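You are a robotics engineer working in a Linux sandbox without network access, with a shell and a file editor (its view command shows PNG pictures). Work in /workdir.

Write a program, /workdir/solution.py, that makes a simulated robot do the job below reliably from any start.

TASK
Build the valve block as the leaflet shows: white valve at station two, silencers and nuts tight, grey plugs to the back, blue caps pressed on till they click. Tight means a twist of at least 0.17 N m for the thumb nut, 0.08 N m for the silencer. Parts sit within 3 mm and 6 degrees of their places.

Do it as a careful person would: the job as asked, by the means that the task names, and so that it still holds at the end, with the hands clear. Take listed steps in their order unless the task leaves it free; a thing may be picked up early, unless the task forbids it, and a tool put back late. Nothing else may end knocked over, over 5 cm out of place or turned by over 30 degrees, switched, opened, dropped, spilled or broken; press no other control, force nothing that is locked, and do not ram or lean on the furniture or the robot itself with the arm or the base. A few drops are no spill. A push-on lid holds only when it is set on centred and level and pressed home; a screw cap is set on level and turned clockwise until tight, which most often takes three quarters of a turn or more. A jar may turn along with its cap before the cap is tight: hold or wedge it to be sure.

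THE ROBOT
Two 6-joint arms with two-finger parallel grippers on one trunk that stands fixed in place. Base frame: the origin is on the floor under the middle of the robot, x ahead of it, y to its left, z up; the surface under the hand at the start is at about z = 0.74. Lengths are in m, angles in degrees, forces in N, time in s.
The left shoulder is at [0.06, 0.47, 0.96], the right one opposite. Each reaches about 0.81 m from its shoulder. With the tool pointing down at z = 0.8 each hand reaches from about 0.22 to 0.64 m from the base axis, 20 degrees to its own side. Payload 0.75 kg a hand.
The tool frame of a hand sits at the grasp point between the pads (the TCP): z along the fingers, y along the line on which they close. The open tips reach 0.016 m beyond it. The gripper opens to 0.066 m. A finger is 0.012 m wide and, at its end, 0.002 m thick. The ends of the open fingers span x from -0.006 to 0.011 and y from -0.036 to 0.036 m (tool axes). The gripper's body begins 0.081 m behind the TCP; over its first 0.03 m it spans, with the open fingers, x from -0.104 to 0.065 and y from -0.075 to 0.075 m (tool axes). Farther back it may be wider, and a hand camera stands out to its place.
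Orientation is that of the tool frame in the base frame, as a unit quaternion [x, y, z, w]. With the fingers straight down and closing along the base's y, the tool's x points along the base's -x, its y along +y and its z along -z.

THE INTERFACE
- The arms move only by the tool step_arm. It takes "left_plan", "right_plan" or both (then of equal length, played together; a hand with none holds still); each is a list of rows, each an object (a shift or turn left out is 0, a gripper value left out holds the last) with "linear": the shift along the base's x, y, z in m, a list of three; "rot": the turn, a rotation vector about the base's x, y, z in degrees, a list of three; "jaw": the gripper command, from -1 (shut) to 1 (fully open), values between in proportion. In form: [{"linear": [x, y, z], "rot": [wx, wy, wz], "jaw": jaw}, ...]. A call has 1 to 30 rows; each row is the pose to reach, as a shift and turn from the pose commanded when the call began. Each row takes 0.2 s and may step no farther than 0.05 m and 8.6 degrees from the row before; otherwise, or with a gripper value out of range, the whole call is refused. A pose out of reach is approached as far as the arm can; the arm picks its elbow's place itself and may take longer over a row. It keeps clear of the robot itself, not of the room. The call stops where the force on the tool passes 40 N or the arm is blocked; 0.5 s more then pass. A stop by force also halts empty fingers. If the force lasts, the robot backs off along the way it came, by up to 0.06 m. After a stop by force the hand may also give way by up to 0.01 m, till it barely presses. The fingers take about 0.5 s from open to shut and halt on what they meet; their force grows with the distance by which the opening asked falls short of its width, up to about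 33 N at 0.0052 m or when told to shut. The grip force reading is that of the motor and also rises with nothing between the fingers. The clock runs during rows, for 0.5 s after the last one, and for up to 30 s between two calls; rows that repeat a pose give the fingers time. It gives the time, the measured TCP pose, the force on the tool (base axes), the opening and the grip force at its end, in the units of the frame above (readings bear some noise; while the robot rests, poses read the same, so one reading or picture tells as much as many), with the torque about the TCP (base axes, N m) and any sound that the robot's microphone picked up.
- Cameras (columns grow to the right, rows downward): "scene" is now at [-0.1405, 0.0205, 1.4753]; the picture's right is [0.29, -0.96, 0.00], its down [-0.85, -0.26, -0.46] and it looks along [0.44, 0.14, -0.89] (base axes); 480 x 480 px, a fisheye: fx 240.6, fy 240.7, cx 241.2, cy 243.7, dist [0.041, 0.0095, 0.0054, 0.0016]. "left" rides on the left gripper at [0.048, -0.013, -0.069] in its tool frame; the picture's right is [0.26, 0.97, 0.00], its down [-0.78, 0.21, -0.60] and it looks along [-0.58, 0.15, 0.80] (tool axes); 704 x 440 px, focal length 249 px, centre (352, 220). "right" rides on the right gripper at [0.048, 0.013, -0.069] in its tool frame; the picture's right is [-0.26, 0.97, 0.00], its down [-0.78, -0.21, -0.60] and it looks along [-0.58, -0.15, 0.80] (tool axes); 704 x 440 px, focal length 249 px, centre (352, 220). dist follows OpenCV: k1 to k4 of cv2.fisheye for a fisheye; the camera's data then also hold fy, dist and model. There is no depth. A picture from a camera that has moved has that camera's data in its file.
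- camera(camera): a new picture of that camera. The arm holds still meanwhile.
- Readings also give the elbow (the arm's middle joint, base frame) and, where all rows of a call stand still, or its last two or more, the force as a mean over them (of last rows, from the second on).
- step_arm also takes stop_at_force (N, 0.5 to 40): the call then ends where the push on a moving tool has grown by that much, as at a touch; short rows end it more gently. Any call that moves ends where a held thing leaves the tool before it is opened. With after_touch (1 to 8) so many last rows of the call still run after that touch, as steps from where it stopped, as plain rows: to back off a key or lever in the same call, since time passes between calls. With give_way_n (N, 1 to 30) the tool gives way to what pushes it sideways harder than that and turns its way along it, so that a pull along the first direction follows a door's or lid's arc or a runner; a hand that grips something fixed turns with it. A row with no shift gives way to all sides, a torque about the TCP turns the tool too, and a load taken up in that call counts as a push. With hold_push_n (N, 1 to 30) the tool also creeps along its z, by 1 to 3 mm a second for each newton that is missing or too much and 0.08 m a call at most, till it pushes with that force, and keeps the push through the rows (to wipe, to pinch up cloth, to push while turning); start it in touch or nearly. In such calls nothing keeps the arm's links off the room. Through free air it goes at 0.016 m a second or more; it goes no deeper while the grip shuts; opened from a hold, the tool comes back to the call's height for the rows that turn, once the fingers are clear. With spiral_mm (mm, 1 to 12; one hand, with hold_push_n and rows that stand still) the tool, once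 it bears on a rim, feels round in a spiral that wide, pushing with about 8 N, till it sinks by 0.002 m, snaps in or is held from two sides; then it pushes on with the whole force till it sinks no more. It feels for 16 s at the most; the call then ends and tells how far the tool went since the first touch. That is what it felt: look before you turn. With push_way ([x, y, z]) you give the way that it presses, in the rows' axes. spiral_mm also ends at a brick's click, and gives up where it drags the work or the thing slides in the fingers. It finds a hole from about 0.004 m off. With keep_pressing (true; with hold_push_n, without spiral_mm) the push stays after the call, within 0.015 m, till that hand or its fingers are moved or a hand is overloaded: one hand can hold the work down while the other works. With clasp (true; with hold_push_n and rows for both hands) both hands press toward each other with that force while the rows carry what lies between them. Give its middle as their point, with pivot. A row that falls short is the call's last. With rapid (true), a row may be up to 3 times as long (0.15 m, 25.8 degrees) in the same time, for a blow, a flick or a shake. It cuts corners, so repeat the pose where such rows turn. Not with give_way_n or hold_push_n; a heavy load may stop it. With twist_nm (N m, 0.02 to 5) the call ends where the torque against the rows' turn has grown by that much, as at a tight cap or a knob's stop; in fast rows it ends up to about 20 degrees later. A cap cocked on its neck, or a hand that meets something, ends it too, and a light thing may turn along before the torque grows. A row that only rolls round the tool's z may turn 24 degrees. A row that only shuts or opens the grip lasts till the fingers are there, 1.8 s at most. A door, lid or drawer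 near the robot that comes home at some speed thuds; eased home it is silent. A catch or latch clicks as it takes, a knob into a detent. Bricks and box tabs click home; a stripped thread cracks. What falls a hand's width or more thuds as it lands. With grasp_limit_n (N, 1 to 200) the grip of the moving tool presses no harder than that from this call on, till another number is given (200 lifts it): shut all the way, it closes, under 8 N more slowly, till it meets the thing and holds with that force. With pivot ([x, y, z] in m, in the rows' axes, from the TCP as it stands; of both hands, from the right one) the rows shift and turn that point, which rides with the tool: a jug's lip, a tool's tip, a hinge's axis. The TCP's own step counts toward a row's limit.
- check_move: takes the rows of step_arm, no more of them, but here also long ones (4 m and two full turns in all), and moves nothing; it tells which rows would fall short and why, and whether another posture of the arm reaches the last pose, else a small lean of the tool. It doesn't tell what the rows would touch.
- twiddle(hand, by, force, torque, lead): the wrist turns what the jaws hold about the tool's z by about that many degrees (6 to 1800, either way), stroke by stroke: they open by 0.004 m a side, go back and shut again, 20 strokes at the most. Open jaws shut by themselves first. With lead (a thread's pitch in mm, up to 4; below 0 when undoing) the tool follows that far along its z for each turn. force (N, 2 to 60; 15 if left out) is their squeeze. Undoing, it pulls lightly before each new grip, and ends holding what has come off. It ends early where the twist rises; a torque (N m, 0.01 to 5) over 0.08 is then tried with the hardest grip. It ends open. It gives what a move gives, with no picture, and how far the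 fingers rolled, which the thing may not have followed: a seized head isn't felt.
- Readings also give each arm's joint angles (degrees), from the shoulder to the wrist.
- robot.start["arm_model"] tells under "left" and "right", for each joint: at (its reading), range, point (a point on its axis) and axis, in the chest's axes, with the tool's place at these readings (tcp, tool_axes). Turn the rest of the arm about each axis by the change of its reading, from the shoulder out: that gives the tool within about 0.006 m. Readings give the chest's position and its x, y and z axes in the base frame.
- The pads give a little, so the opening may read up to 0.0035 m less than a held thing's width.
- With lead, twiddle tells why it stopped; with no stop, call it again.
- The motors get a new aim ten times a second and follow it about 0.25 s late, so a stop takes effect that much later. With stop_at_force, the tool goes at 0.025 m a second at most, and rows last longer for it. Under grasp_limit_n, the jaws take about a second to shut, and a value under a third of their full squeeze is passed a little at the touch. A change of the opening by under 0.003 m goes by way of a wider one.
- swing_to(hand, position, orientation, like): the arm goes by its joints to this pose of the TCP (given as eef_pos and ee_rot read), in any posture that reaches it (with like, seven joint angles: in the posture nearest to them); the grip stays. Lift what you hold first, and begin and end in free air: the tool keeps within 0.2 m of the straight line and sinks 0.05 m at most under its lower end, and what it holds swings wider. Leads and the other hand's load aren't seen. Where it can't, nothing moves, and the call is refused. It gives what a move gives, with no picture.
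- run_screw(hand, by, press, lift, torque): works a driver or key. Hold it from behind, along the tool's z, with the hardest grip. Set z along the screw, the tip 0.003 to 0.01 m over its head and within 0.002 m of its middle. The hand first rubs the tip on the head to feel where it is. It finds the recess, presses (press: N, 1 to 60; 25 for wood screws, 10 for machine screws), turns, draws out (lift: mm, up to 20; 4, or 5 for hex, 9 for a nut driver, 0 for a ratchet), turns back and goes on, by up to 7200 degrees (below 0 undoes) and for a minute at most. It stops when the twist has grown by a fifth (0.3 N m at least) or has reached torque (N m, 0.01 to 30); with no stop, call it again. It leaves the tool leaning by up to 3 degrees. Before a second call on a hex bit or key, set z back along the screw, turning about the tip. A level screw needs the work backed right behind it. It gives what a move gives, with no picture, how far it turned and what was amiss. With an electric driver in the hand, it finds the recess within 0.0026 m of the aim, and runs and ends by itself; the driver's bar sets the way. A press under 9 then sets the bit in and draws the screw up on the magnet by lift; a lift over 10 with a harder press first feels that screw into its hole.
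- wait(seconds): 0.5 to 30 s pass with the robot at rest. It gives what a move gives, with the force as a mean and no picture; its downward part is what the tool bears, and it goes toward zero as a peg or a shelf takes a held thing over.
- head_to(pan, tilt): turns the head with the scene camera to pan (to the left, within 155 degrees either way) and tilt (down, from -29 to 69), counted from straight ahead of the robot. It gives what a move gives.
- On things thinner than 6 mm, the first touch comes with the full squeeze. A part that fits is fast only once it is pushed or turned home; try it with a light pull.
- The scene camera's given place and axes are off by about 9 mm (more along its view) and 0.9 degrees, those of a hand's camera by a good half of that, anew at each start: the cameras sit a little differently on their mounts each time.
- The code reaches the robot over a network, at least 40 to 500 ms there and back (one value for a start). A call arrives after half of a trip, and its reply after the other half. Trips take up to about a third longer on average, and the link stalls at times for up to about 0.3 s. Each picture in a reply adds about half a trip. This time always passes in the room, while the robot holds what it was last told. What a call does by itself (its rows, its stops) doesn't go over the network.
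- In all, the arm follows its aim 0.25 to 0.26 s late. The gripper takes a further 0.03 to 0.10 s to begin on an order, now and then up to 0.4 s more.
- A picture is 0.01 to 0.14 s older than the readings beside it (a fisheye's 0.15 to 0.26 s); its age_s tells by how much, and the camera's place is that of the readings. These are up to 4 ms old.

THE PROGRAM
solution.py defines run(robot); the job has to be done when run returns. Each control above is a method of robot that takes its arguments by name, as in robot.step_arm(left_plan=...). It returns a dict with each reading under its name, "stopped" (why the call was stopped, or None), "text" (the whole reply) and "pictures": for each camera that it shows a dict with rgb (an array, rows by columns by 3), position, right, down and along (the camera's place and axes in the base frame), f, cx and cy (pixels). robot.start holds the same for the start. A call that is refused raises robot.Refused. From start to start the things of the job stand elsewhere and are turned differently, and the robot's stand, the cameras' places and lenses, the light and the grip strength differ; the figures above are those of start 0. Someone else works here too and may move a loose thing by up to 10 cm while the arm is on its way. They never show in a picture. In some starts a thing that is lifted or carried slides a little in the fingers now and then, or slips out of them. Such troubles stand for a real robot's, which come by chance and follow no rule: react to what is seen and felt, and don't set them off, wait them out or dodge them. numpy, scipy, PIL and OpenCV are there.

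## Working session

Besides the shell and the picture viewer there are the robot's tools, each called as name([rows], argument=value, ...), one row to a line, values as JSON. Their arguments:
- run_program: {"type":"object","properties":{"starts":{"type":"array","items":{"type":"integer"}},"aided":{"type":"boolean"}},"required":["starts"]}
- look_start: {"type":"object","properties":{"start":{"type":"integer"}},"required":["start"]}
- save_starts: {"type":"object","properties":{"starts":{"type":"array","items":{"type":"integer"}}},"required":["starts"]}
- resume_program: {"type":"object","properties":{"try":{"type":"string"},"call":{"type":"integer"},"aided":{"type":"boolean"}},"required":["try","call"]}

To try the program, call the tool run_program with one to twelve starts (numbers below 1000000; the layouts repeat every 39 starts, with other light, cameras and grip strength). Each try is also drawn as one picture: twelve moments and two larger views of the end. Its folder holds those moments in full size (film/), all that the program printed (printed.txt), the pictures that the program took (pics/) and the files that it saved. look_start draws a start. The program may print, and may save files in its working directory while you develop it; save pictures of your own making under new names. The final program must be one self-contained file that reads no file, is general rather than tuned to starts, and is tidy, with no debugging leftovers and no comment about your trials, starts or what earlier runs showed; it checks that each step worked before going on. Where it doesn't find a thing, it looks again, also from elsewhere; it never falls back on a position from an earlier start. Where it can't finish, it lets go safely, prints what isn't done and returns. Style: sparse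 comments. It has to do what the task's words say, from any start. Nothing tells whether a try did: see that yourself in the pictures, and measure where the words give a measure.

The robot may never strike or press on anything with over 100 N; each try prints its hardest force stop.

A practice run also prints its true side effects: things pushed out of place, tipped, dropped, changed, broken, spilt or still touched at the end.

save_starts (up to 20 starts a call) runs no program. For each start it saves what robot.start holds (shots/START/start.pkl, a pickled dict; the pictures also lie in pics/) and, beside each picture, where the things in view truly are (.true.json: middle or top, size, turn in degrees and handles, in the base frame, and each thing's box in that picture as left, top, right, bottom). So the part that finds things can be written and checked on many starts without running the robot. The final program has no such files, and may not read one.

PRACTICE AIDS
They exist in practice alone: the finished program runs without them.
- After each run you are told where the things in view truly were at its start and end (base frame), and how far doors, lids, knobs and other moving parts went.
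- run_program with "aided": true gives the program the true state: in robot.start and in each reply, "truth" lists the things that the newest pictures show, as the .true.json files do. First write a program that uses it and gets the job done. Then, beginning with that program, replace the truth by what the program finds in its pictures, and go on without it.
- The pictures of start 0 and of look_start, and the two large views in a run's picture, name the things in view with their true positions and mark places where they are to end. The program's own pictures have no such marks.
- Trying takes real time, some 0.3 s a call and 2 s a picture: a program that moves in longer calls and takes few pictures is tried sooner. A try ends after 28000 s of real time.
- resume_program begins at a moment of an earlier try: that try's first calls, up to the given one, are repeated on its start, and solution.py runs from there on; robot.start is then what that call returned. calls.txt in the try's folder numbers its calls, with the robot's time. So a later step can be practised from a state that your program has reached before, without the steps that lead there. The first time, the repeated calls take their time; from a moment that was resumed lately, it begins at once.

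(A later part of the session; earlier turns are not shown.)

```bash
cd /workdir; cat src/j_job.py
```

```text
# ---------------------------------------------------------------- the job

PROBES = ((0, 0), (0, 0), (0, 0), (1.5, 0), (-1.5, 0), (0, 1.2), (0, -1.2))


class Job(Bench):
    site = None

    def steps_left(self):
        return STEPS[len(self.mounted()):]

    def places(self, kind, rests, relief):
        """Poses in which a part could be set down on free parts of the table."""
        points, spots = self.table_points, []
        room = relief.room(points) - min(SHAPES[kind].radius, 30)
        left, right = (np.maximum(520, norm(points - SHOULDER[hand], axis=1)) for hand in HANDS)
        both = np.maximum(left, right)
        for far, count, least, apart, worth in ((both, 5, 16, 70, 4), (both, 9, 4, 40, 2), (left, 11, 16, 70, 4), (right, 13, 16, 70, 4)):
            for k in np.argsort(far - worth * np.minimum(room, 45)):
                if len(spots) < count and room[k] > least and all(norm(points[k] - spot) > apart for spot in spots):
                    spots.append(points[k])
        poses = [tr(*spot) @ rz(a) @ rest for spot in spots for a in range(0, 360, 30) for rest in rests]
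        return [T for T in poses if relief.over(apply(T, SHAPES[kind].edges[:, :3]) * [1, 1, 0], 4) == -TABLE]

    def next_move(self, things, seat, lane=()):
        """The first move on the cheapest way to bring one of the things to the seat, or out of the lane."""
        kind, arms = things[0].kind, self.arms
        grips, relief = grips_for(kind), Relief(self.things)
        picks = np.array([grip_costs(arms, grips, t.T, Relief(self.others(t)), 12) for t in things])
        seats, ends = seat_costs(arms, kind, self.manifold.T, seat, relief)
        goals = [(None, T) for T in seats]
        if lane or (picks.min(0) + ends.min(0)).min() > HANDLING:
            rests = KINDS[kind].rests if max(tilt_of(t.T) for t in things) > 45 else KINDS[kind].rests[:1]
            places = self.places(kind, rests, Relief(self.things, lane))
            puts, again = (np.array([grip_costs(arms, grips, shift @ T, relief, play) for T in places]).reshape(-1, 2, len(grips))
                           for shift, play in ((tr(z=11 * (kind == "seal")), 12), (tr(x=6), 16)))
            onward = direct = np.minimum(ends.min(0), 100) if lane else ends.min(0)
            for _ in range(3):
                through = puts + HANDLING + (again + onward).min((1, 2), keepdims=True)
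                onward = np.minimum(direct, through.min(0, initial=np.inf))
            ends = np.vstack([ends + (np.inf if lane else 0), through])
            goals += [(T, None) for T in places]
        costs = picks[:, None] + ends
        thing, goal, arm, grip = np.unravel_index(costs.argmin(), costs.shape)
        return Move(things[thing], arms[arm], grips[grip], *goals[goal]) if costs.min() < np.inf else None

    def move_aside(self, thing, lane, site):
        seat = min((seat for kind, seat in STEPS if kind == thing.kind), key=lambda s: norm((site @ s - thing.T)[:2, 3]))
        return self.next_move([thing], inv(self.manifold.T) @ site @ seat, lane)

    def clearing_move(self, things, seat):
        """A move that takes away a part without which the seat could be filled."""
        for other in sorted(self.loose(), key=lambda t: norm(t.middle() - things[0].middle()))[1:]:
            self.things.remove(other)
            helps = self.next_move([t for t in things if t is not other], seat)
            self.things.append(other)
            lane = [t.middle() + lattice((-45, 45), (-45, 45), [0]) for t in (other, *things)]
            if helps and (move := self.move_aside(other, lane, self.manifold.T)):
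                return move
        return None

    def pick(self, arm, thing, grip):
        """Returns False, with the hand empty, if the thing turns out to lie otherwise."""
        relief, T = Relief(self.others(thing)), thing.T @ grip.T
        views = np.array([tr(z=up) @ T @ tr(z=-back) for up, back in ((10, 50), (30, 50), (60, 50), (50, 20), (40, 0))])
        self.travel(arm, views[np.argmin(np.isinf(arm.strain(views) + relief.crowding(tr(z=-10) @ views, OPEN)))])
        arm.jaws(OPEN)
        if not self.locate(arm.look(), thing):
            return False
        openings = [min(OPEN, grip.width + play) for play in (24, 18, 12)]
        arm.jaws(min(openings, key=lambda width: relief.crowding((thing.T @ grip.T)[None], width)[0]))
        for _ in range(3):
            arm.home_in(tr(z=-2) @ over_table(thing.T @ grip.T, grip.width, 1.5), PAD, 1.3)
            cov = doubt(thing.shape, thing.T, spread(2, 2, 1, 1, 1, 1))
            fit = arm.look().fit(thing.shape, thing.T, cov, (8, 6, 4, 3, 2, 2), self.others(thing))
            if fit.quality < 0.33:
                arm.lift(40)
                return False
            thing.T = fit.T
            if norm(arm.miss(thing.T @ grip.T, PAD)[:3] / (1, 1, 1.5 + 2 * arm.fell_short)) < 2.2:
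                break
        arm.jaws(0)
        if abs(arm.width + 1 - grip.width) > 3.5:
            arm.jaws(openings[-1])
            arm.lift(40)
            return False
        pads = tr(*PAD)
        off = twist_of(inv(arm.tool() @ pads) @ thing.T @ grip.T @ pads) * [1, 0, 1, 0.5, 1, 0]
        arm.held, arm.grip, arm.source = thing, pads @ pose(off[:3], off[3:]) @ inv(grip.T @ pads), thing.T
        if arm.lift(40) or arm.width < 5:
            raise Trouble(f"the {thing.kind} wasn't lifted")
        return True

    def let_go(self, arm, play):
        arm.ease()
        arm.jaws(arm.width + play)
        arm.held = None
        arm.lift(55)

    def put(self, arm, place):
        def lowest():
            return over_table(place @ inv(arm.grip), arm.width)

        thing, middle = arm.held, apply(place, arm.held.shape.middle)
        self.travel(arm, tr(z=22) @ lowest())
        with contextlib.suppress(Trouble):
            self.see_held(arm.look())
        point = apply(arm.grip, thing.shape.middle)
        arm.home_in(tr(z=6) @ lowest(), point, 4)
        arm.sink(pose(arm.miss(lowest(), point)[:3] * [-1, -1, 0]) @ lowest(), point, 8)
        miss = arm.miss(lowest(), point)
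        if -miss[2] > 12:
            self.table_points = self.table_points[norm((self.table_points - middle)[:, :2], axis=1) > 30]
            raise Trouble(f"the {thing.kind} doesn't come down on the table")
        thing.T = pose(miss[:3] * [-1, -1, 0]) @ yawed(middle, -miss[5]) @ place
        self.let_go(arm, 13)

    def set_down(self, arm):
        relief, grip = Relief(self.others(arm.held)), Grip(inv(arm.grip), arm.width, 0)
        places = self.places(arm.held.kind, KINDS[arm.held.kind].rests, relief)
        costs = [grip_costs([arm], [grip], T, relief, 12)[0, 0] + tilt_of(T) for T in places]
        back = 0 if arm.held.kind in ("seal", "bar") else 1e3
        self.put(arm, [arm.source, *places][np.argmin([back, *costs])])

    def aim_at_seat(self, arm, seat):
        """Looks at the held part and the manifold. Returns the tool's pose with the part on its seat."""
        picture = arm.look()
        self.see_held(picture)
        if not self.follow(picture):
            raise Trouble("the manifold isn't where it was")
        T = self.manifold.T @ seat
        if not KINDS[arm.held.kind].period:
            T = T @ rz(yaw_of(inv(T) @ arm.tool() @ arm.grip))
        return T @ inv(arm.grip)

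    def depth_error(self, arm, seat):
        """A part that has missed rests at a known height, which tells how far its distance was misjudged."""
        kind, eye = arm.held.kind, arm.camera()[:3, 3]
        holes = apply(arm.tool() @ arm.grip, [(x * (kind == "bar"), 0, 0) for x, _ in STUDS])
        hole = max(holes, key=lambda p: norm(p - eye))
        off = hole[2] - (TABLE + seat[2, 3] + ENTRIES[kind][0] - 0.5)
        return (hole - eye) / (hole - eye)[2] * off * (1.5 < abs(off) < 5)

    def insert(self, arm, seat):
        """Brings the held part onto its pins, stud or port."""
        kind = arm.held.kind
        lead_in, on = ENTRIES[kind]
        goal, error = self.manifold.T @ seat @ inv(arm.grip), 0
        for attempt, probe in enumerate(PROBES):
            if kind in TWISTS:
                goal = goal @ rz(-160 - arm.joints(goal)[5])
            self.travel(arm, tr(z=lead_in + 16) @ goal)
            goal = self.aim_at_seat(arm, seat)
            if kind in TWISTS and (norm(arm.grip[:2, 3]) > 4 or tilt_of(DOWN @ arm.grip) > 7):
                raise Trouble(f"the {kind} sits askew in the fingers")
            aim = pose((goal[:3, :2] @ probe + error) * [1, 1, 0]) @ goal
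            arm.home_in(tr(z=lead_in) @ aim, arm.grip[:3, 3], 0.9)
            arm.sink(aim, arm.grip[:3, 3])
            miss = arm.miss(self.aim_at_seat(arm, seat), arm.grip[:3, 3])
            if -miss[2] < on and norm(miss[:2]) < 2 + arm.held.shape.radius / 20 and self.make_fast(arm):
                return
            error = self.depth_error(arm, seat) * (attempt % 2 == 1 or kind == "bar")
            arm.lift(lead_in + 10)
            if kind == "nut" and attempt and -miss[2] < 2 and norm(miss[:2]) < 2:
                arm.grip = arm.grip @ tr(z=14) @ rx(180)
                raise Trouble("the nut is upside down")
        raise Trouble(f"the {kind} doesn't go on")

    def make_fast(self, arm):
        """Presses a cap till it clicks, or starts a thread and tries it with a light pull."""
        if arm.held.kind == "cap":
            for push in (20, 26, 32):
                if arm.snapped:
                    break
                arm.ease(push)
            return arm.snapped
        if arm.held.kind in TWISTS:
            arm.ease(6)
            arm.roll(165, twist_nm=0.08)
            height = arm.tool()[2, 3]
            arm.lift(6)
            return arm.tool()[2, 3] < height + 3
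        return True

    def take_hold(self, arm, thing, height, roll):
        """Grips a part on its thread anew, with the wrist rolled to that angle. Returns whether it holds."""
        width, point = PINCHES[thing.kind][0][1], PAD * [0.4, 1, 1]

        def aim():
            T = thing.T @ tr(z=height) @ DOWN @ tr(*-point)
            return T @ yawed(point, roll - arm.joints(T)[5])

        arm.ease()
        arm.jaws(width + 6)
        if arm.miss(aim(), point)[2] > 4:
            arm.lift(20)
        arm.roll(roll)
        self.follow(arm.look())
        miss = arm.miss(aim(), point)
        if norm(miss[:3] / (1, 1, 2.5)) > 1.3 or norm(miss[3:5]) > 1.5:
            arm.home_in(tr(z=-2.5) @ aim(), point, 0.8)
            arm.ease()
        arm.jaws(0)
        return abs(arm.width + 1.7 - width) < 2.7

    def tighten(self, arm, thing):
        """Runs a started thread down and turns it on in short steps. Returns whether it came tight."""
        height, twist = TWISTS[thing.kind]
        across = wrap(arm.joints(self.manifold.T @ pose(thing.seat[:3, 3]) @ DOWN)[5], 180)
        for _ in range(4):
            for _ in range(8):
                if self.take_hold(arm, thing, PINCHES[thing.kind][0][0][2, 3], -163) and arm.roll(165, twist_nm=0.07):
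                    break
            twists = []
            for _ in range(4):
                if self.take_hold(arm, thing, height, across - 14):
                    for _ in range(7):
                        arm.roll(arm.aim[5] + 4)
                        twists.append(arm.torque[2])
                        if sum(t >= twist for t in twists[-3:]) > 1:
                            return True
                    if np.mean(twists[-4:]) < 0.09:
                        break
        return False

    def sits_well(self, picture, thing):
        off = self.off_seat(picture, thing)
        return off is not None and norm(off[:3, 3]) < 2.7 and norm(turn_of(off)) < 4.5

    def fit_part(self, arm, seat):
        thing = arm.held
        arm.snapped = False
        self.insert(arm, seat)
        thing.seat, arm.held = seat, None
        self.place_assembly()
        if thing.kind in TWISTS and not self.tighten(arm, thing):
            print(f"Not sure that the {thing.kind} at {seat[0, 3]:.0f} mm is tight.")
        self.let_go(arm, 8)
        arm.jaws(OPEN)
        views = (self.view(thing.middle(), 170, turn, arm=arm) for turn in (0, 60, -60))
        if not any(self.follow(picture) and self.sits_well(picture, thing) for picture in itertools.chain([arm.look()], views)):
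            thing.seat = None
            raise Trouble(f"the {thing.kind} doesn't sit right")

    def carry_out(self, move):
        if move is None:
            raise Trouble("there is no way to handle a part")
        if self.pick(move.arm, move.thing, move.grip):
            if move.seat is None:
                self.put(move.arm, move.place)
            else:
                self.fit_part(move.arm, move.seat)

    def advance(self):
        """Makes one move toward filling the next seat."""
        kind, seat = self.steps_left()[0]
        if not self.loose(kind):
            self.find_missing()
        things = self.loose(kind)
        if not things:
            raise Trouble(f"a {kind} wasn't found")
        move = self.next_move(things, seat) or self.clearing_move(things, seat)
        if move is None:
            self.forget(things[0])
        self.carry_out(move)

    def lane(self, T):
        """The corners of the strip of table that the manifold sweeps on its way to T."""
        corners = lattice((-175, 175), (-75, 75), (0, 10))
        return np.vstack([apply(self.manifold.T, corners * [0.9, 0.6, 1]), apply(T, corners)])

    def in_lane(self, T, margin=0):
        planes = ConvexHull(self.lane(T)[:, :2]).equations
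        return [t for t in self.others(self.manifold, *self.mounted())
                if (apply(t.T, t.shape.edges[:, :3])[:, :2] @ planes[:, :2].T + planes[:, 2] < margin).all(1).any()]

    def best_site(self):
        """A better place for the manifold, if it is worth the work and its posts are still free."""
        picks = {kind: [grip_costs(self.arms, grips_for(kind), t.T) for t in sorted(self.loose(kind), key=lambda t: t.T[1, 3])]
                 for kind in PINCHES}

        def work(T):
            way = norm((T - self.manifold.T)[:2, 3])
            if way and any(t.kind not in PINCHES for t in self.in_lane(T, -5)):
                return np.inf
            total = (way > 0) * (25 + way / 4 + HANDLING * len(self.in_lane(T)) + max(0, 440 - T[0, 3]))
            for kind in PINCHES:
                seats = sorted((seat for k, seat in self.steps_left() if k == kind), key=lambda seat: (T @ seat)[1, 3])
                for pick, seat in zip(picks[kind], seats):
                    ends = seat_costs(self.arms, kind, T, seat)[1].min(0)
                    total += min((pick + ends).min() - min(pick.min(), 1e3), ends.min() + HANDLING + 6, 1e3)
            return total

        here = self.manifold.T
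        square = np.clip(wrap(-90 - yaw_of(here), 180), -15, 15)
        sites = [tr(-pull, side * pull) @ here @ rz(square * min(1, pull / 60)) for pull, side in lattice(range(30, 200, 20), (-0.3, 0, 0.3))]
        best = min([here] + sites * len(self.loose("bar")), key=work)
        return None if best is here else best

    def drag(self, stud, by):
        """Draws one end of the manifold along by its post."""
        grips, T = pinches(tr(*stud, 52), range(0, 360, 15), 16, 0), self.manifold.T
        post = [c for c in self.manifold.shape.corners if norm(c[:, :2].mean(0) - stud) < 1]
        relief = Relief(self.others(self.manifold), [apply(T, c) for c in self.manifold.shape.corners if not any(c is p for p in post)])
        along = abs(np.array([(T @ grip.T)[:3, 1] for grip in grips]) @ unit(by))
        costs = grip_costs(self.arms, grips, T, relief, 18) + grip_costs(self.arms, grips, pose(by) @ T) / 3 + 60 * (1 - along)
        if costs.min() == np.inf:
            raise Trouble("the manifold is out of reach")
        k, n = np.unravel_index(costs.argmin(), costs.shape)
        arm, grip = self.arms[k], grips[n]
        self.travel(arm, tr(z=55) @ T @ grip.T)
        arm.jaws(40)
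        if not self.see_manifold(arm.look()):
            raise Trouble("the manifold isn't where it was")
        arm.home_in(tr(z=-2) @ self.manifold.T @ grip.T, PAD, 2)
        arm.jaws(0)
        arm.ease()
        start = arm.tool()
        arm.move([arm.joints(pose(s * (by + 14 * unit(by))) @ start) for s in np.r_[np.linspace(0.1, 1, 10), 1]])
        arm.ease()
        moved = self.manifold.T[:3, :3].T @ -arm.miss(start, PAD)[:3]
        arm.jaws(34)
        arm.lift(60)
        self.belief.put_manifold(self.manifold.T @ tr(moved[0], 0.63 * moved[1]) @ rz(0.23 * moved[1] * np.sign(stud[0])), 8, 3)
        self.place_assembly()
        self.find_manifold(arm)

    def bring_manifold(self):
        """Clears the way or makes one pull toward the site."""
        ways = [apply(inv(self.manifold.T) @ self.site, (*stud, 0)) - (*stud, 0) for stud in STUDS]
        stud, (x, y, _) = max(zip(STUDS, ways), key=lambda pair: abs(pair[1][1]))
        if abs(y) < 12:
            self.site = None
        elif in_way := [t for t in self.in_lane(self.site) if t.kind in PINCHES]:
            moves = (self.move_aside(thing, [self.lane(self.site)], self.site) for thing in in_way)
            self.carry_out(next(filter(None, moves), None))
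        else:
            y = np.clip(y * (0.8 if min(abs(way[1]) for way in ways) > 20 else 1), -65, 65)
            self.drag(stud, self.manifold.T[:3, :2] @ (np.clip(x, -0.5 * abs(y), 0.5 * abs(y)), y))

    def recover(self):
        """Empties the hands and takes stock again."""
        for arm in self.arms:
            if arm.held and arm.width < 5:
                arm.held.T = arm.tool() @ arm.grip
                self.forget(arm.held)
                arm.held = None
            if arm.held:
                self.find_manifold(arm)
                self.set_down(arm)
            elif 5 < arm.width < 30:
                arm.jaws(arm.width + 8)
        self.find_manifold()
        if self.last_loss is not None:
            self.find_missing()
        self.site = self.best_site()

    def fill_seat(self):
        """Works on the next seat, through some troubles, till it is filled."""
        left, upset, troubles = len(self.steps_left()), False, 0
        for _ in range(45):
            try:
                if upset:
                    self.recover()
                upset = False
                if self.site is None:
                    self.advance()
                else:
                    self.bring_manifold()
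                if len(self.steps_left()) < left:
                    return
            except (Trouble, self.robot.Refused) as trouble:
                print(f"Trouble: {trouble}.")
                upset, troubles = True, troubles + 1
                if troubles > 8:
                    break
        raise Trouble("too many attempts have failed")

    def doubtful(self):
        """The mounted parts that no view of the finished block shows in their places."""
        left = self.mounted()
        for arm, turn in itertools.product(self.arms, (0, 70, -70)):
            if left:
                picture = self.view(np.mean([t.middle() for t in left], axis=0), 190, turn, 15, arm)
                left = [t for t in left if not self.sits_well(picture, t)] if self.follow(picture) else left
        return left

    def build(self):
        self.survey()
        self.site = self.best_site()
        while self.steps_left():
            self.fill_seat()
        for thing in self.doubtful():
            print(f"Not sure that the {thing.kind} at {thing.seat[0, 3]:.0f} mm sits right.")

    def finish(self):
        """Empties the hands and takes them clear."""
        for arm in self.arms:
            with contextlib.suppress(Trouble, self.robot.Refused):
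                if arm.held and arm.width > 5:
                    self.set_down(arm)
            with contextlib.suppress(Trouble, self.robot.Refused):
                if not arm.held:
                    arm.jaws(max(30, arm.width))
                self.park(arm)
```

```bash
cd /workdir; cat src/i_bench.py src/g_arm.py
```

```text
# ---------------------------------------------------------------- the bench

PARK = {"left": tr(300, 620, 1000) @ DOWN, "right": tr(300, -620, 1000) @ DOWN}
FIT_FLOOR = spread(0.25, 0.25, 0.25, 0.08, 0.08, 0.08)
# Views on an arm's own side of the manifold: x, y from the manifold, distance, turn and lean.
MANIFOLD_VIEWS = [(0, 280, 0, 0), (90, 230, -60, 0), (100, 210, 70, 0), (30, 230, 0, 35)]
TABLE_VIEWS = [(x, y, 280, 0, 0) for x, y in ((300, 60), (300, 330), (470, 300), (610, 360), (660, 130))]


class Bench:
    """What is known of the things on the table, and how the arms move among them and look at them."""

    def __init__(self, robot):
        self.robot, self.belief = robot, Belief()
        self.arms = [Arm(robot, hand, self.belief) for hand in HANDS]
        self.manifold = Thing("manifold", np.eye(4))
        self.things, self.table_points, self.last_loss = [self.manifold], None, None

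    def others(self, *without):
        return [t for t in self.things if t not in without]

    def loose(self, kind=None):
        return [t for t in self.things if t.seat is None and t.kind in PINCHES and kind in (None, t.kind)]

    def mounted(self):
        return [t for t in self.things if t.seat is not None]

    def place_assembly(self):
        self.manifold.T = self.belief.manifold()
        for thing in self.mounted():
            thing.T = self.manifold.T @ thing.seat

    def assembly(self):
        shape = Shape().join(self.manifold.shape, np.eye(4))
        for thing in self.mounted():
            shape.join(thing.shape, thing.seat)
        return shape

    def route(self, arm, goal):
        """Joint angles that lead over everything on the table to the goal."""
        relief = Relief(self.others(arm.held))
        points = np.vstack(hand_points(round(arm.width)))
        if arm.held:
            points = np.vstack([points, apply(arm.grip, arm.held.shape.edges[:, :3])])
        line = np.linspace(arm.q, goal, 2 * rows_between(arm.hand, arm.q, goal, 30) + 1)
        tools = [arm.tool(q) for q in line]
        height = max(T[2, 3] - relief.over(apply(T, points), 4) for T in tools) + 25
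        path = [arm.raised(q, height) for q in line[::2]]
        up = [arm.raised(arm.q, z) for z in np.arange(tools[0][2, 3] + 12, height - 8, 25)]
        down = [arm.raised(goal, z) for z in np.arange(tools[-1][2, 3], height - 8, 25)]
        return up + path[:len(up) > 0] + path + path[-1:] * (len(down) > 0) + down[::-1]

    def travel(self, arm, T):
        for other in self.arms:
            if other is not arm:
                self.park(other)
        if arm.run_in(T, self.route(arm, arm.joints(T) - RUN_IN)):
            raise Trouble("the arm was stopped on its way")

    def park(self, arm):
        if norm((arm.tool() - PARK[arm.hand])[:3, 3]) > 70 and arm.move(self.route(arm, arm.joints(PARK[arm.hand]))):
            raise Trouble("the arm was stopped on its way")

    def view(self, target, distance=260, turn=0, lean=0, arm=None):
        """Takes a picture of a point, with the nearer arm unless one is given."""
        arm = arm or min(self.arms, key=lambda a: norm(target - SHOULDER[a.hand]))
        T = viewpoint(arm, Relief(self.others(arm.held)), target, distance, turn, lean)
        if T is not None:
            self.travel(arm, T)
            if not arm.held and arm.width < OPEN - 3:
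                arm.jaws(OPEN)
        return arm.look()

    def tour(self, views, arms=None):
        for arm in arms or self.arms:
            side = 1 if arm.hand == "left" else -1
            for x, y, distance, turn, lean in views:
                yield self.view(np.array([x, self.manifold.T[1, 3] + side * y, TABLE + 15]), distance, side * turn, lean, arm)

    def see_manifold(self, picture, reach=4):
        """Finds the manifold in a picture and learns from it. Returns whether it was found."""
        belief, arm, q, assumed = self.belief, picture.arm, picture.q, picture.camera
        shape, others = self.assembly(), [t for t in self.things if t is arm.held and t.seat is None]
        load = gravity(arm.hand, q)

        def view(x):
            return assumed @ inv(belief.tool(arm.hand, q, load, x) @ arm.mount @ belief.lens(arm.hand, x)) @ belief.manifold(x)

        A, T = belief.slopes(view, arm.hand, belief.x), view(belief.x)
        cov = A @ belief.cov @ A.T + FIT_FLOOR
        fit = picture.fit(shape, T, cov, (4, 3, 2, 2), others)
        wide = cov + spread(reach, reach, 0, 0, 0, reach / 2)
        shift, turns = np.sqrt(max(wide[0, 0], wide[1, 1])), min(15, round(np.sqrt(wide[5, 5]) / 1.5))
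        radii = (10, 8, 6, 4, 3, 2, 2, 2) if shift > 8 else (6, 4, 3, 2, 2, 2)
        starts = picture.search(shape, T, 2.7 * shift, 3, 3 * np.arange(-turns, turns + 1), others)
        moved = max((picture.fit(shape, T, wide, radii, others, start) for start in starts + [T]), key=lambda f: f.quality)
        if max(fit.quality, moved.quality) < (0.48 if shift > 8 else 0.4) or moved.seen < 30 + 3 * reach:
            return False
        if moved.quality > fit.quality + 0.04:
            belief.doubt_manifold(reach, reach / 2)
            fit = moved
        belief.update(view, arm.hand, fit, FIT_FLOOR)
        self.place_assembly()
        picture.camera = arm.camera(q)
        return True

    def follow(self, picture):
        """Finds the manifold again after work that may have nudged it."""
        self.belief.doubt_manifold(0.7, 0.3)
        return self.see_manifold(picture)

    def find_manifold(self, arm=None):
        for turn in (0, 50, -50):
            picture = self.view(self.manifold.T[:3, 3], 280, turn, arm=arm)
            if self.see_manifold(picture) or self.see_manifold(picture, 40):
                return
        raise Trouble("the manifold wasn't found")

    def face_manifold(self, pictures):
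        """Tells the manifold's front from its back by where the dark ports show."""
        ports, brighter = np.c_[PORTS, [DECK] * 2], 0
        for picture in pictures:
            here, there = (picture.pixels(apply(self.manifold.T @ rz(a), ports)) for a in (0, 180))
            both = picture.free(here) & picture.free(there[::-1])
            brighter += (sample(picture.image, here) - sample(picture.image, there[::-1]))[both].sum()
        if brighter > 0:
            self.belief.put_manifold(self.manifold.T @ rz(180), 0, 0)
            self.place_assembly()

    def overview(self):
        """Parks both arms and finds the manifold and the leaflet with the scene camera."""
        lines = {arm: (arm.q, arm.joints(PARK[arm.hand])) for arm in self.arms}
        rows = max(rows_between(arm.hand, *line) for arm, line in lines.items()) + 1
        play({arm: list(np.linspace(*line, rows + 1)[1:]) for arm, line in lines.items()})
        for pan, tilt in ((0, 50), (20, 60), (-20, 40)):
            self.robot.head_to(pan=pan, tilt=tilt)
            (T, score), leaflet = find_in_scene(self.robot.camera(camera="scene")["pictures"]["scene"])
            if score > 0.7:
                self.belief.put_manifold(T, 14, 2)
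                self.place_assembly()
                return Thing("leaflet", *leaflet)
        raise Trouble("the manifold wasn't found")

    def calibrate(self, pictures, earlier):
        """Learns an arm's errors from its pictures, in one order after another till they all agree."""
        belief, results = self.belief, []
        x, cov = belief.x, belief.cov
        for first in range(len(pictures)):
            belief.x, belief.cov, used = x.copy(), cov.copy(), list(earlier)
            for picture in pictures[first:] + pictures[:first]:
                used.append(picture.renewed())
                if self.see_manifold(picture):
                    self.face_manifold([p.renewed() for p in used])
            qualities = [p.renewed().fit(self.manifold.shape, belief.manifold(), FIT_FLOOR, (2, 2)).quality for p in pictures]
            results.append((np.mean(qualities), belief.x, belief.cov))
            if min(qualities) > 0.66:
                break
        quality, belief.x, belief.cov = max(results, key=lambda result: result[0])
        self.place_assembly()
        return quality

    def survey(self):
        leaflet = self.overview()
        self.things.append(leaflet)
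        behind, pictures = inv(self.manifold.T) @ leaflet.T, []
        for arm in self.arms:
            views = list(self.tour([(self.manifold.T[0, 3], *view) for view in MANIFOLD_VIEWS], [arm]))
            self.calibrate(views, pictures)
            for picture in self.tour(TABLE_VIEWS, [arm]):
                self.see_manifold(picture)
                views.append(picture)
            pictures += views
        pictures = [picture.renewed() for picture in pictures]
        leaflet.T = place_leaflet(pictures, self.manifold.T @ rz(180 * (yaw_of(self.manifold.T) > 0)) @ behind)
        for kind in KINDS:
            found = [thing for picture in pictures for thing in sightings(picture, kind, self.things)]
            self.gather(found, 0.4 if kind in PINCHES else 0.25)
        self.find_missing()
        hull = ConvexHull([t.middle()[:2] for t in self.things]).equations
        grid = lattice(range(270, 700, 10), range(-500, 501, 10), [TABLE])
        self.table_points = grid[(grid[:, :2] @ hull[:, :2].T + hull[:, 2] < 10).all(1)]

    def lacking(self, kind):
        return COUNTS[kind] - sum(t.kind == kind for t in self.things)

    def gather(self, found, least):
        """Takes the best sightings for the things that aren't known yet."""
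        for thing in sorted(found, key=SCORE, reverse=True):
            apart = all(norm(thing.middle() - t.middle()) > 16 for t in self.things if t.kind not in ("rest", "holder"))
            if self.lacking(thing.kind) and apart and thing.score > least:
                self.things.append(thing)

    def forget(self, thing):
        self.things.remove(thing)
        self.last_loss = np.r_[thing.middle()[:2], TABLE]

    def find_missing(self):
        """Looks for lost parts, first where the last one went missing and then all over the table."""
        loss, found = self.last_loss, []
        near = () if loss is None else ((240, 0), (240, 80), (240, -80), (340, 0))
        wide = [(x + dx, y + dy, 240, turn, 0) for dx, dy, turn in ((70, -70, -30), (0, 130, 30), (100, 50, 0)) for x, y, *_ in TABLE_VIEWS]
        pictures = itertools.chain((self.view(loss, *how) for how in near), self.tour(wide))
        for n in range(len(near) + 2 * len(wide)):
            missing = [kind for kind in KINDS if kind in PINCHES and self.lacking(kind)]
            picture = next(pictures) if missing else None
            for kind in missing:
                found += sightings(picture, kind, self.things)
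                found += strays(picture, kind, self.things, loss) if n < len(near) else []
            self.gather(found, max(0.4, 0.7 - 0.1 * n))
        self.last_loss = None

    def hover(self, thing):
        """How far a thing is thought to be over the table or the holder that must be bearing it."""
        height = apply(thing.T, thing.shape.points)[:, 2].min() - TABLE
        holders = [apply(t.T, t.shape.points) for t in self.things if t.kind == "holder"]
        if thing.kind == "silencer" and tilt_of(thing.T) < 20 and any(gap(P, thing.middle()) < 0 for P in holders):
            return height - 7
        return height * (height < 6)

    def locate(self, picture, thing):
        """Finds a loose thing anew from close by. Returns whether it lies as it was thought to."""
        others, middle = self.others(thing), thing.middle()
        ray = (middle - picture.camera[:3, 3]) / (middle[2] - picture.camera[2, 3])
        yaws = (-6, -3, 0, 3, 6) if KINDS[thing.kind].period or tilt_of(thing.T) > 45 else [0]
        heights = np.array([-1, 0, 1]) * min(5, thing.shape.radius / 12) - self.hover(thing)
        starts = [picture.search(thing.shape, pose(z * ray) @ thing.T, 12, 1.5, yaws, others, 1) for z in heights]
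        best = best_match(picture, thing.kind, sum(starts, []), spread(3, 3, 1.5, 1, 1, 5), others, (5, 4, 3, 2, 2, 2))
        nearby = [t for t in sightings(picture, thing.kind, others) if norm(t.middle() - middle) < 40 and t.score > best.score + 0.06]
        best = max([best] + nearby, key=SCORE)
        if best.score < 0.28:
            self.forget(thing)
            raise Trouble(f"the {thing.kind} isn't where it was")
        change = inv(thing.T) @ best.T
        if not KINDS[thing.kind].period and tilt_of(change) < 45:
            change = change @ rz(-yaw_of(change))
        thing.T = thing.T @ change
        return abs(self.hover(thing)) < 5.5 and norm(thing.middle() - middle) < 16 and norm(turn_of(change)) < 12

    def see_held(self, picture):
        """Measures how the held part sits in the fingers."""
        arm = picture.arm
        thing, pads = arm.held, arm.tool() @ tr(*PAD)
        T = arm.tool() @ arm.grip
        cov = about(inv(T) @ pads, spread(2, 0.7, 2, 1.5, 4, 1.5))
        slides = [pads @ pose((x, 0, z), (0, a, 0)) @ inv(pads) @ T for x, z, a in lattice((0, -4, 4), (0, -4, 4), (0, -10, 10))]
        fits = [picture.fit(thing.shape, T, cov, (6, 4, 3, 2, 2, 2), start=start) for start in slides]
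        fit = max(fits, key=lambda f: f.quality + 0.04 * (f is fits[0]))
        if fit.quality < 0.3:
            raise Trouble(f"the {thing.kind} doesn't sit right in the fingers")
        thing.T = fit.T
        arm.grip = inv(arm.tool()) @ fit.T

    def off_seat(self, picture, thing):
        """A mounted part's pose as seen from its seat, or None if it doesn't show there."""
        others = self.others(thing)
        starts = [thing.T @ tr(z=z) @ rz(a) for z, a in ((0, 0), (4, 0), (8, 0), (0, 10), (0, -10))]
        fits = [picture.fit(thing.shape, T, spread(1, 1, 1.5, 1.5, 1.5, 4), (4, 3, 2, 2), others) for T in starts]
        fit = max(fits, key=lambda f: f.quality + 0.08 * (f is fits[0]))
        if fit.quality < 0.3:
            return None
        off = inv(thing.T) @ fit.T
        return off if KINDS[thing.kind].period else off @ rz(-yaw_of(off))


# ---------------------------------------------------------------- calibration

def gravity(hand, q):
    """The arm's own weight as a torque on each joint (N m)."""
    T, points, axes = chain(hand, q)
    centres = (points[1] + points[2]) / 2, (points[2] + points[3]) / 2, 0.55 * points[4] + 0.45 * T[:3, 3]
    levers = sum((c - points) * (np.arange(6) <= last)[:, None] for c, last in zip(centres, (1, 2, 4)))
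    return 0.00785 * (levers[:, 0] * axes[:, 1] - levers[:, 1] * axes[:, 0])


class Belief:
    """A Kalman filter over both arms' errors and the manifold's place on the table."""
    # Joint offsets, sag, shift and tilt of the stand, shift and turn of the camera.
    ARM = [0.9, 0.5, 0.4, 2, 3.5, 2.5] + [0.05, 0.1, 0.15, 0.15] + [6, 6, 6, 0.3, 0.3] + [0.25] * 3 + [0.12] * 3

    def __init__(self):
        self.x, self.cov = np.zeros(45), spread(*self.ARM, *self.ARM, 0, 0, 0)

    def errors(self, hand, x=None):
        return (self.x if x is None else x)[21 * HANDS.index(hand):][:21]

    def tool(self, hand, q, load, x=None):
        e = self.errors(hand, x)
        return pose(e[10:13], (*e[13:15], 0)) @ forward(hand, q + e[:6] + np.r_[0, e[6:10], 0] * load)

    def lens(self, hand, x=None):
        e = self.errors(hand, x)
        return pose(e[15:18], e[18:])

    def rough_joints(self, hand, T):
        e = self.errors(hand)
        return backward(hand, inv(pose(e[10:13], (*e[13:15], 0))) @ T) - e[:6]

    def joints(self, hand, T):
        q = self.rough_joints(hand, T)
        return q - np.r_[0, self.errors(hand)[6:10], 0] * gravity(hand, q)

    def manifold(self, x=None):
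        x = self.x if x is None else x
        return pose((x[42], x[43], TABLE), (0, 0, x[44]))

    def put_manifold(self, T, shift, turn):
        self.x[42:] = T[0, 3], T[1, 3], yaw_of(T)
        self.doubt_manifold(shift, turn)

    def doubt_manifold(self, shift, turn):
        self.cov[42:, 42:] += spread(shift, shift, turn)

    def slopes(self, view, hand, x):
        here, A = inv(view(x)), np.zeros((6, 45))
        for k in np.r_[21 * HANDS.index(hand) + np.arange(21), 42:45]:
            A[:, k] = twist_of(here @ view(x + 0.01 * np.eye(45)[k])) / 0.01
        return A

    def update(self, view, hand, fit, floor):
        """view(x) is the manifold's pose in a picture for the state x; fit is where it was found."""
        x, prior = self.x, view(self.x)
        A = self.slopes(view, hand, x)
        noise = np.linalg.inv(fit.information + 1e-6 * np.eye(6))
        pull = noise @ np.linalg.solve(A @ self.cov @ A.T + floor, twist_of(inv(prior) @ fit.T))
        for _ in range(4):
            gain = self.cov @ A.T @ np.linalg.inv(A @ self.cov @ A.T + floor + noise)
            x, last = self.x + gain @ (twist_of(inv(view(x)) @ fit.T) + pull + A @ (x - self.x)), x
            if abs(x - last).max() < 0.3:
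                break
            A = self.slopes(view, hand, x)
        keep = np.eye(45) - gain @ A
        self.x, self.cov = x, keep @ self.cov @ keep.T + gain @ (floor + noise) @ gain.T


# ---------------------------------------------------------------- arms

JOINT_SIGNS = {"left": np.array([-1, 1, 1, -1, 1, -1]), "right": np.ones(6)}
SAG = np.array([0, 0.195, 0.09, 0.6, 0.6, 0])
FRICTION = np.array([0.13, 0.75, 0.45, 0.15, 0.28, 0.25])
# Each joint comes to a low pose from the same side, so that its friction always acts alike.
RUN_IN = np.array([0.6, 2.0, 1.4, -1.2, -3.0, 1.5])
OPEN = 66.0
PAD = np.array([3.1, 0, 14.0])


def rows_between(hand, a, b, shift=45.0):
    """How many rows it takes to go straight from one set of joint angles to another."""
    n = 1
    while True:
        Ts = [forward(hand, q) for q in np.linspace(a, b, n + 1)]
        worst = max(max(norm(t[:3]) / shift, norm(t[3:]) / 8.2) for t in (twist_of(inv(s) @ T) for s, T in zip(Ts, Ts[1:])))
        if worst <= 1:
            return n
        n = int(np.ceil(n * worst))


def play(plans, **options):
    """Runs rows of joint aims, a list for each arm. Returns why they were stopped, or None."""
    for first in range(0, len(next(iter(plans.values()))), 30):
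        parts = {arm: aims[first:first + 30] for arm, aims in plans.items()}
        reply = next(iter(plans)).robot.step_arm(**{arm.hand + "_plan": arm.rows(aims) for arm, aims in parts.items()}, **options)
        for arm, aims in parts.items():
            arm.note(reply)
            arm.aim = arm.resting_aim() if reply["stopped"] else arm.aims_for([arm.q])[0] if arm.fell_short else aims[-1]
        if reply["stopped"]:
            return reply["stopped"]
    return None


class Arm:
    def __init__(self, robot, hand, belief):
        self.robot, self.hand, self.belief = robot, hand, belief
        self.snapped = False
        self.note(robot.start)
        self.aim, self.way = self.q, np.zeros(6)
        self.held, self.grip, self.source = None, None, None
        data = robot.start["pictures"][hand]
        side = 1 if hand == "left" else -1
        self.given_mount = camera_pose({"position": (0.048, -0.0128 * side, -0.0694), "right": (0.2567 * side, 0.9665, 0),
                                        "down": (-0.7747, 0.2058 * side, -0.5978), "along": (-0.5778, 0.1535 * side, 0.8016)})
        self.mount = find_mount(data["rgb"], self.given_mount, self.width)

    def fused(self, q, T, turn_weight):
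        weights = np.r_[1, 1, 1, [turn_weight] * 3]
        here = forward(self.hand, q)
        J = weights[:, None] * self.slopes(q)
        miss = weights * np.r_[(T - here)[:3, 3], turn_of(T @ inv(here))]
        return q + np.linalg.solve(J.T @ J + 4 * np.eye(6), J.T @ miss)

    def note(self, reply):
        read = {key[len(self.hand) + 1:]: np.array(value) for key, value in reply.items() if key.startswith(self.hand)}
        q = read["joint angles"][[0, 1, 3, 4, 5, 6]] * JOINT_SIGNS[self.hand]
        self.q = self.fused(q, pose(1000 * read["eef_pos"]), 0)
        self.width = 1000 * float(read["gripper_width"])
        self.snapped = "pop" not in reply["text"] and (self.snapped or "snap" in reply["text"])
        self.fell_short = f"{self.hand} hand out of reach" in reply["text"]
        self.force, self.torque = read["contact_force"], read["ft_torque"]

    def slopes(self, q, point=(0, 0, 0)):
        """Shift (mm) and turn (degrees) of a point of the tool for a degree of each joint."""
        T, points, axes = chain(self.hand, q)
        return np.c_[np.radians(np.cross(axes, apply(T, point) - points)), axes].T

    def tool(self, q=None):
        q = self.q if q is None else q
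        return self.belief.tool(self.hand, q, gravity(self.hand, q))

    def joints(self, T):
        return self.belief.joints(self.hand, T)

    def strain(self, T):
        return strain(self.belief.rough_joints(self.hand, T))

    def rows(self, aims):
        start = forward(self.hand, self.aim)
        return [{"linear": ((T - start)[:3, 3] / 1000).tolist(), "rot": turn_of(T @ inv(start)).tolist()}
                for T in (forward(self.hand, q) for q in aims)]

    def resting_aim(self):
        return self.q - SAG * gravity(self.hand, self.q)

    def command(self, aims, shift=45.0, **options):
        rows = [self.aim]
        for aim in aims:
            rows += list(np.linspace(rows[-1], aim, rows_between(self.hand, rows[-1], aim, shift) + 1)[1:])
        return play({self: rows[1:]}, **options)

    def aims_for(self, path):
        """What to command so that the joints follow the path despite their sag and friction."""
        aims, last = [], self.q
        for q in path:
            load = gravity(self.hand, q)
            self.way, last = np.clip(self.way + (q - last) / 0.15, -1, 1), q
            aims.append(q - SAG * load + self.way * (FRICTION + [0, 0.058 * load[1], 0, 0, 0, 0]))
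        return aims

    def move(self, path, **options):
        return self.command(self.aims_for(path), **options)

    def run_in(self, T, path=(), **options):
        """Goes along the path and on to T, and reckons the command, which drifts, from where it ends."""
        stopped = self.move([*path, *(self.joints(T) - k * RUN_IN for k in (1, 1, 0.5, 0.15, 0, 0))], **options)
        if not stopped:
            self.aim = self.aims_for([self.q])[0]
        return stopped

    def ease(self, push=0.0):
        """Aims the arm so that it stays where it is and bears down with so many newtons."""
        self.way = np.zeros(6)
        torques = -push * np.degrees(self.slopes(self.q, PAD)[2]) / 1000
        return self.command([self.resting_aim() + SAG * torques] * 2)

    def raised(self, q, height):
        """The joint angles with the tool at least that high, drawn in where the reach ends."""
        T = self.tool(q)
        if T[2, 3] >= height:
            return q
        T[2, 3] = height
        inward = pose(unit((SHOULDER[self.hand] - apply(T, (0, 0, -HAND))) * [1, 1, 0]))
        while (up := self.joints(T))[2] < min(JOINT_LOW[2], q[2] - 2):
            T = inward @ T
        return np.r_[up[:5], q[5] + wrap(up[5] - q[5])]

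    def lift(self, by):
        heights = self.tool()[2, 3] + np.r_[np.arange(4, by, 12), by, by]
        return self.move([self.raised(self.q, z) for z in heights])

    def roll(self, to, step=23.0, **options):
        angles = np.linspace(self.aim[5], to, 2 + int(abs(to - self.aim[5]) / step))[1:]
        return play({self: [np.r_[self.aim[:5], a] for a in angles]}, **options)

    def jaws(self, width):
        row = {"jaw": float(np.clip(2 * width / OPEN - 1, -1, 1))}
        self.note(self.robot.step_arm(**{self.hand + "_plan": [row]}))

    def miss(self, T, point):
        here = self.tool()
        return np.r_[apply(T, point) - apply(here, point), turn_of(T @ inv(here))]

    def edge_to(self, T, point, **options):
        """A small step toward T in which no joint but the last turns back against its friction."""
        weights = np.array([1, 1, 0.5, 0.5, 0.5, 1])
        A = np.vstack([weights[:, None] * self.slopes(self.q, point) * np.sign(RUN_IN), 0.1 * np.eye(6)])
        miss = self.miss(T, point)
        wanted = miss - np.clip(0.5 * miss, -0.5, 0.5)
        step = lsq_linear(A, np.r_[weights * wanted, np.zeros(6)], ([0, 0, 0, 0, 0, -np.inf], np.inf), method="bvls").x
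        return self.command([self.aim + np.sign(RUN_IN) * step] * 2, **options)

    def home_in(self, T, point, tolerance):
        """Comes down till a point of the tool is just over its place in T, anew if it strays."""
        miss = self.miss(T, point)
        for attempt in range(5):
            if attempt or norm(miss[:2]) > 3 or norm(miss[3:]) > 1.5 or not 8 < -miss[2] < 22:
                if self.run_in(tr(z=14) @ T):
                    raise Trouble("the hand met something")
            for _ in range(12):
                miss = self.miss(T, point)
                if -miss[2] < 4 + 5 * self.fell_short and norm(miss[:2]) < tolerance * (1 + attempt / 3):
                    return
                if -miss[2] < 1 + 8 * self.fell_short:
                    break
                if self.edge_to(tr(z=max(2, -0.6 * miss[2] - 1)) @ T, point):
                    raise Trouble("the hand met something")

    def sink(self, T, point, beyond=2):
        """Goes down toward T in short steps till something bears the tool."""
        lag, height = 0, -self.miss(T, point)[2]
        while lag < 4 and height > -beyond:
            step, before = np.clip(height + 1, 3, 6), height
            self.edge_to(tr(z=height - step - 0.5) @ T, point)
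            height = -self.miss(T, point)[2]
            lag = max(0, lag + step - (before - height) - 0.5)

    def look(self):
        data = self.robot.camera(camera=self.hand)["pictures"][self.hand]
        self.q = self.fused(self.q, camera_pose(data) @ inv(self.given_mount), 3)
        picture = Picture(data["rgb"], self.camera(), self, self.q)
        picture.cover(fingers(round(self.width)), self.tool())
        return picture

    def camera(self, q=None):
        return self.tool(q) @ self.mount @ self.belief.lens(self.hand)
```

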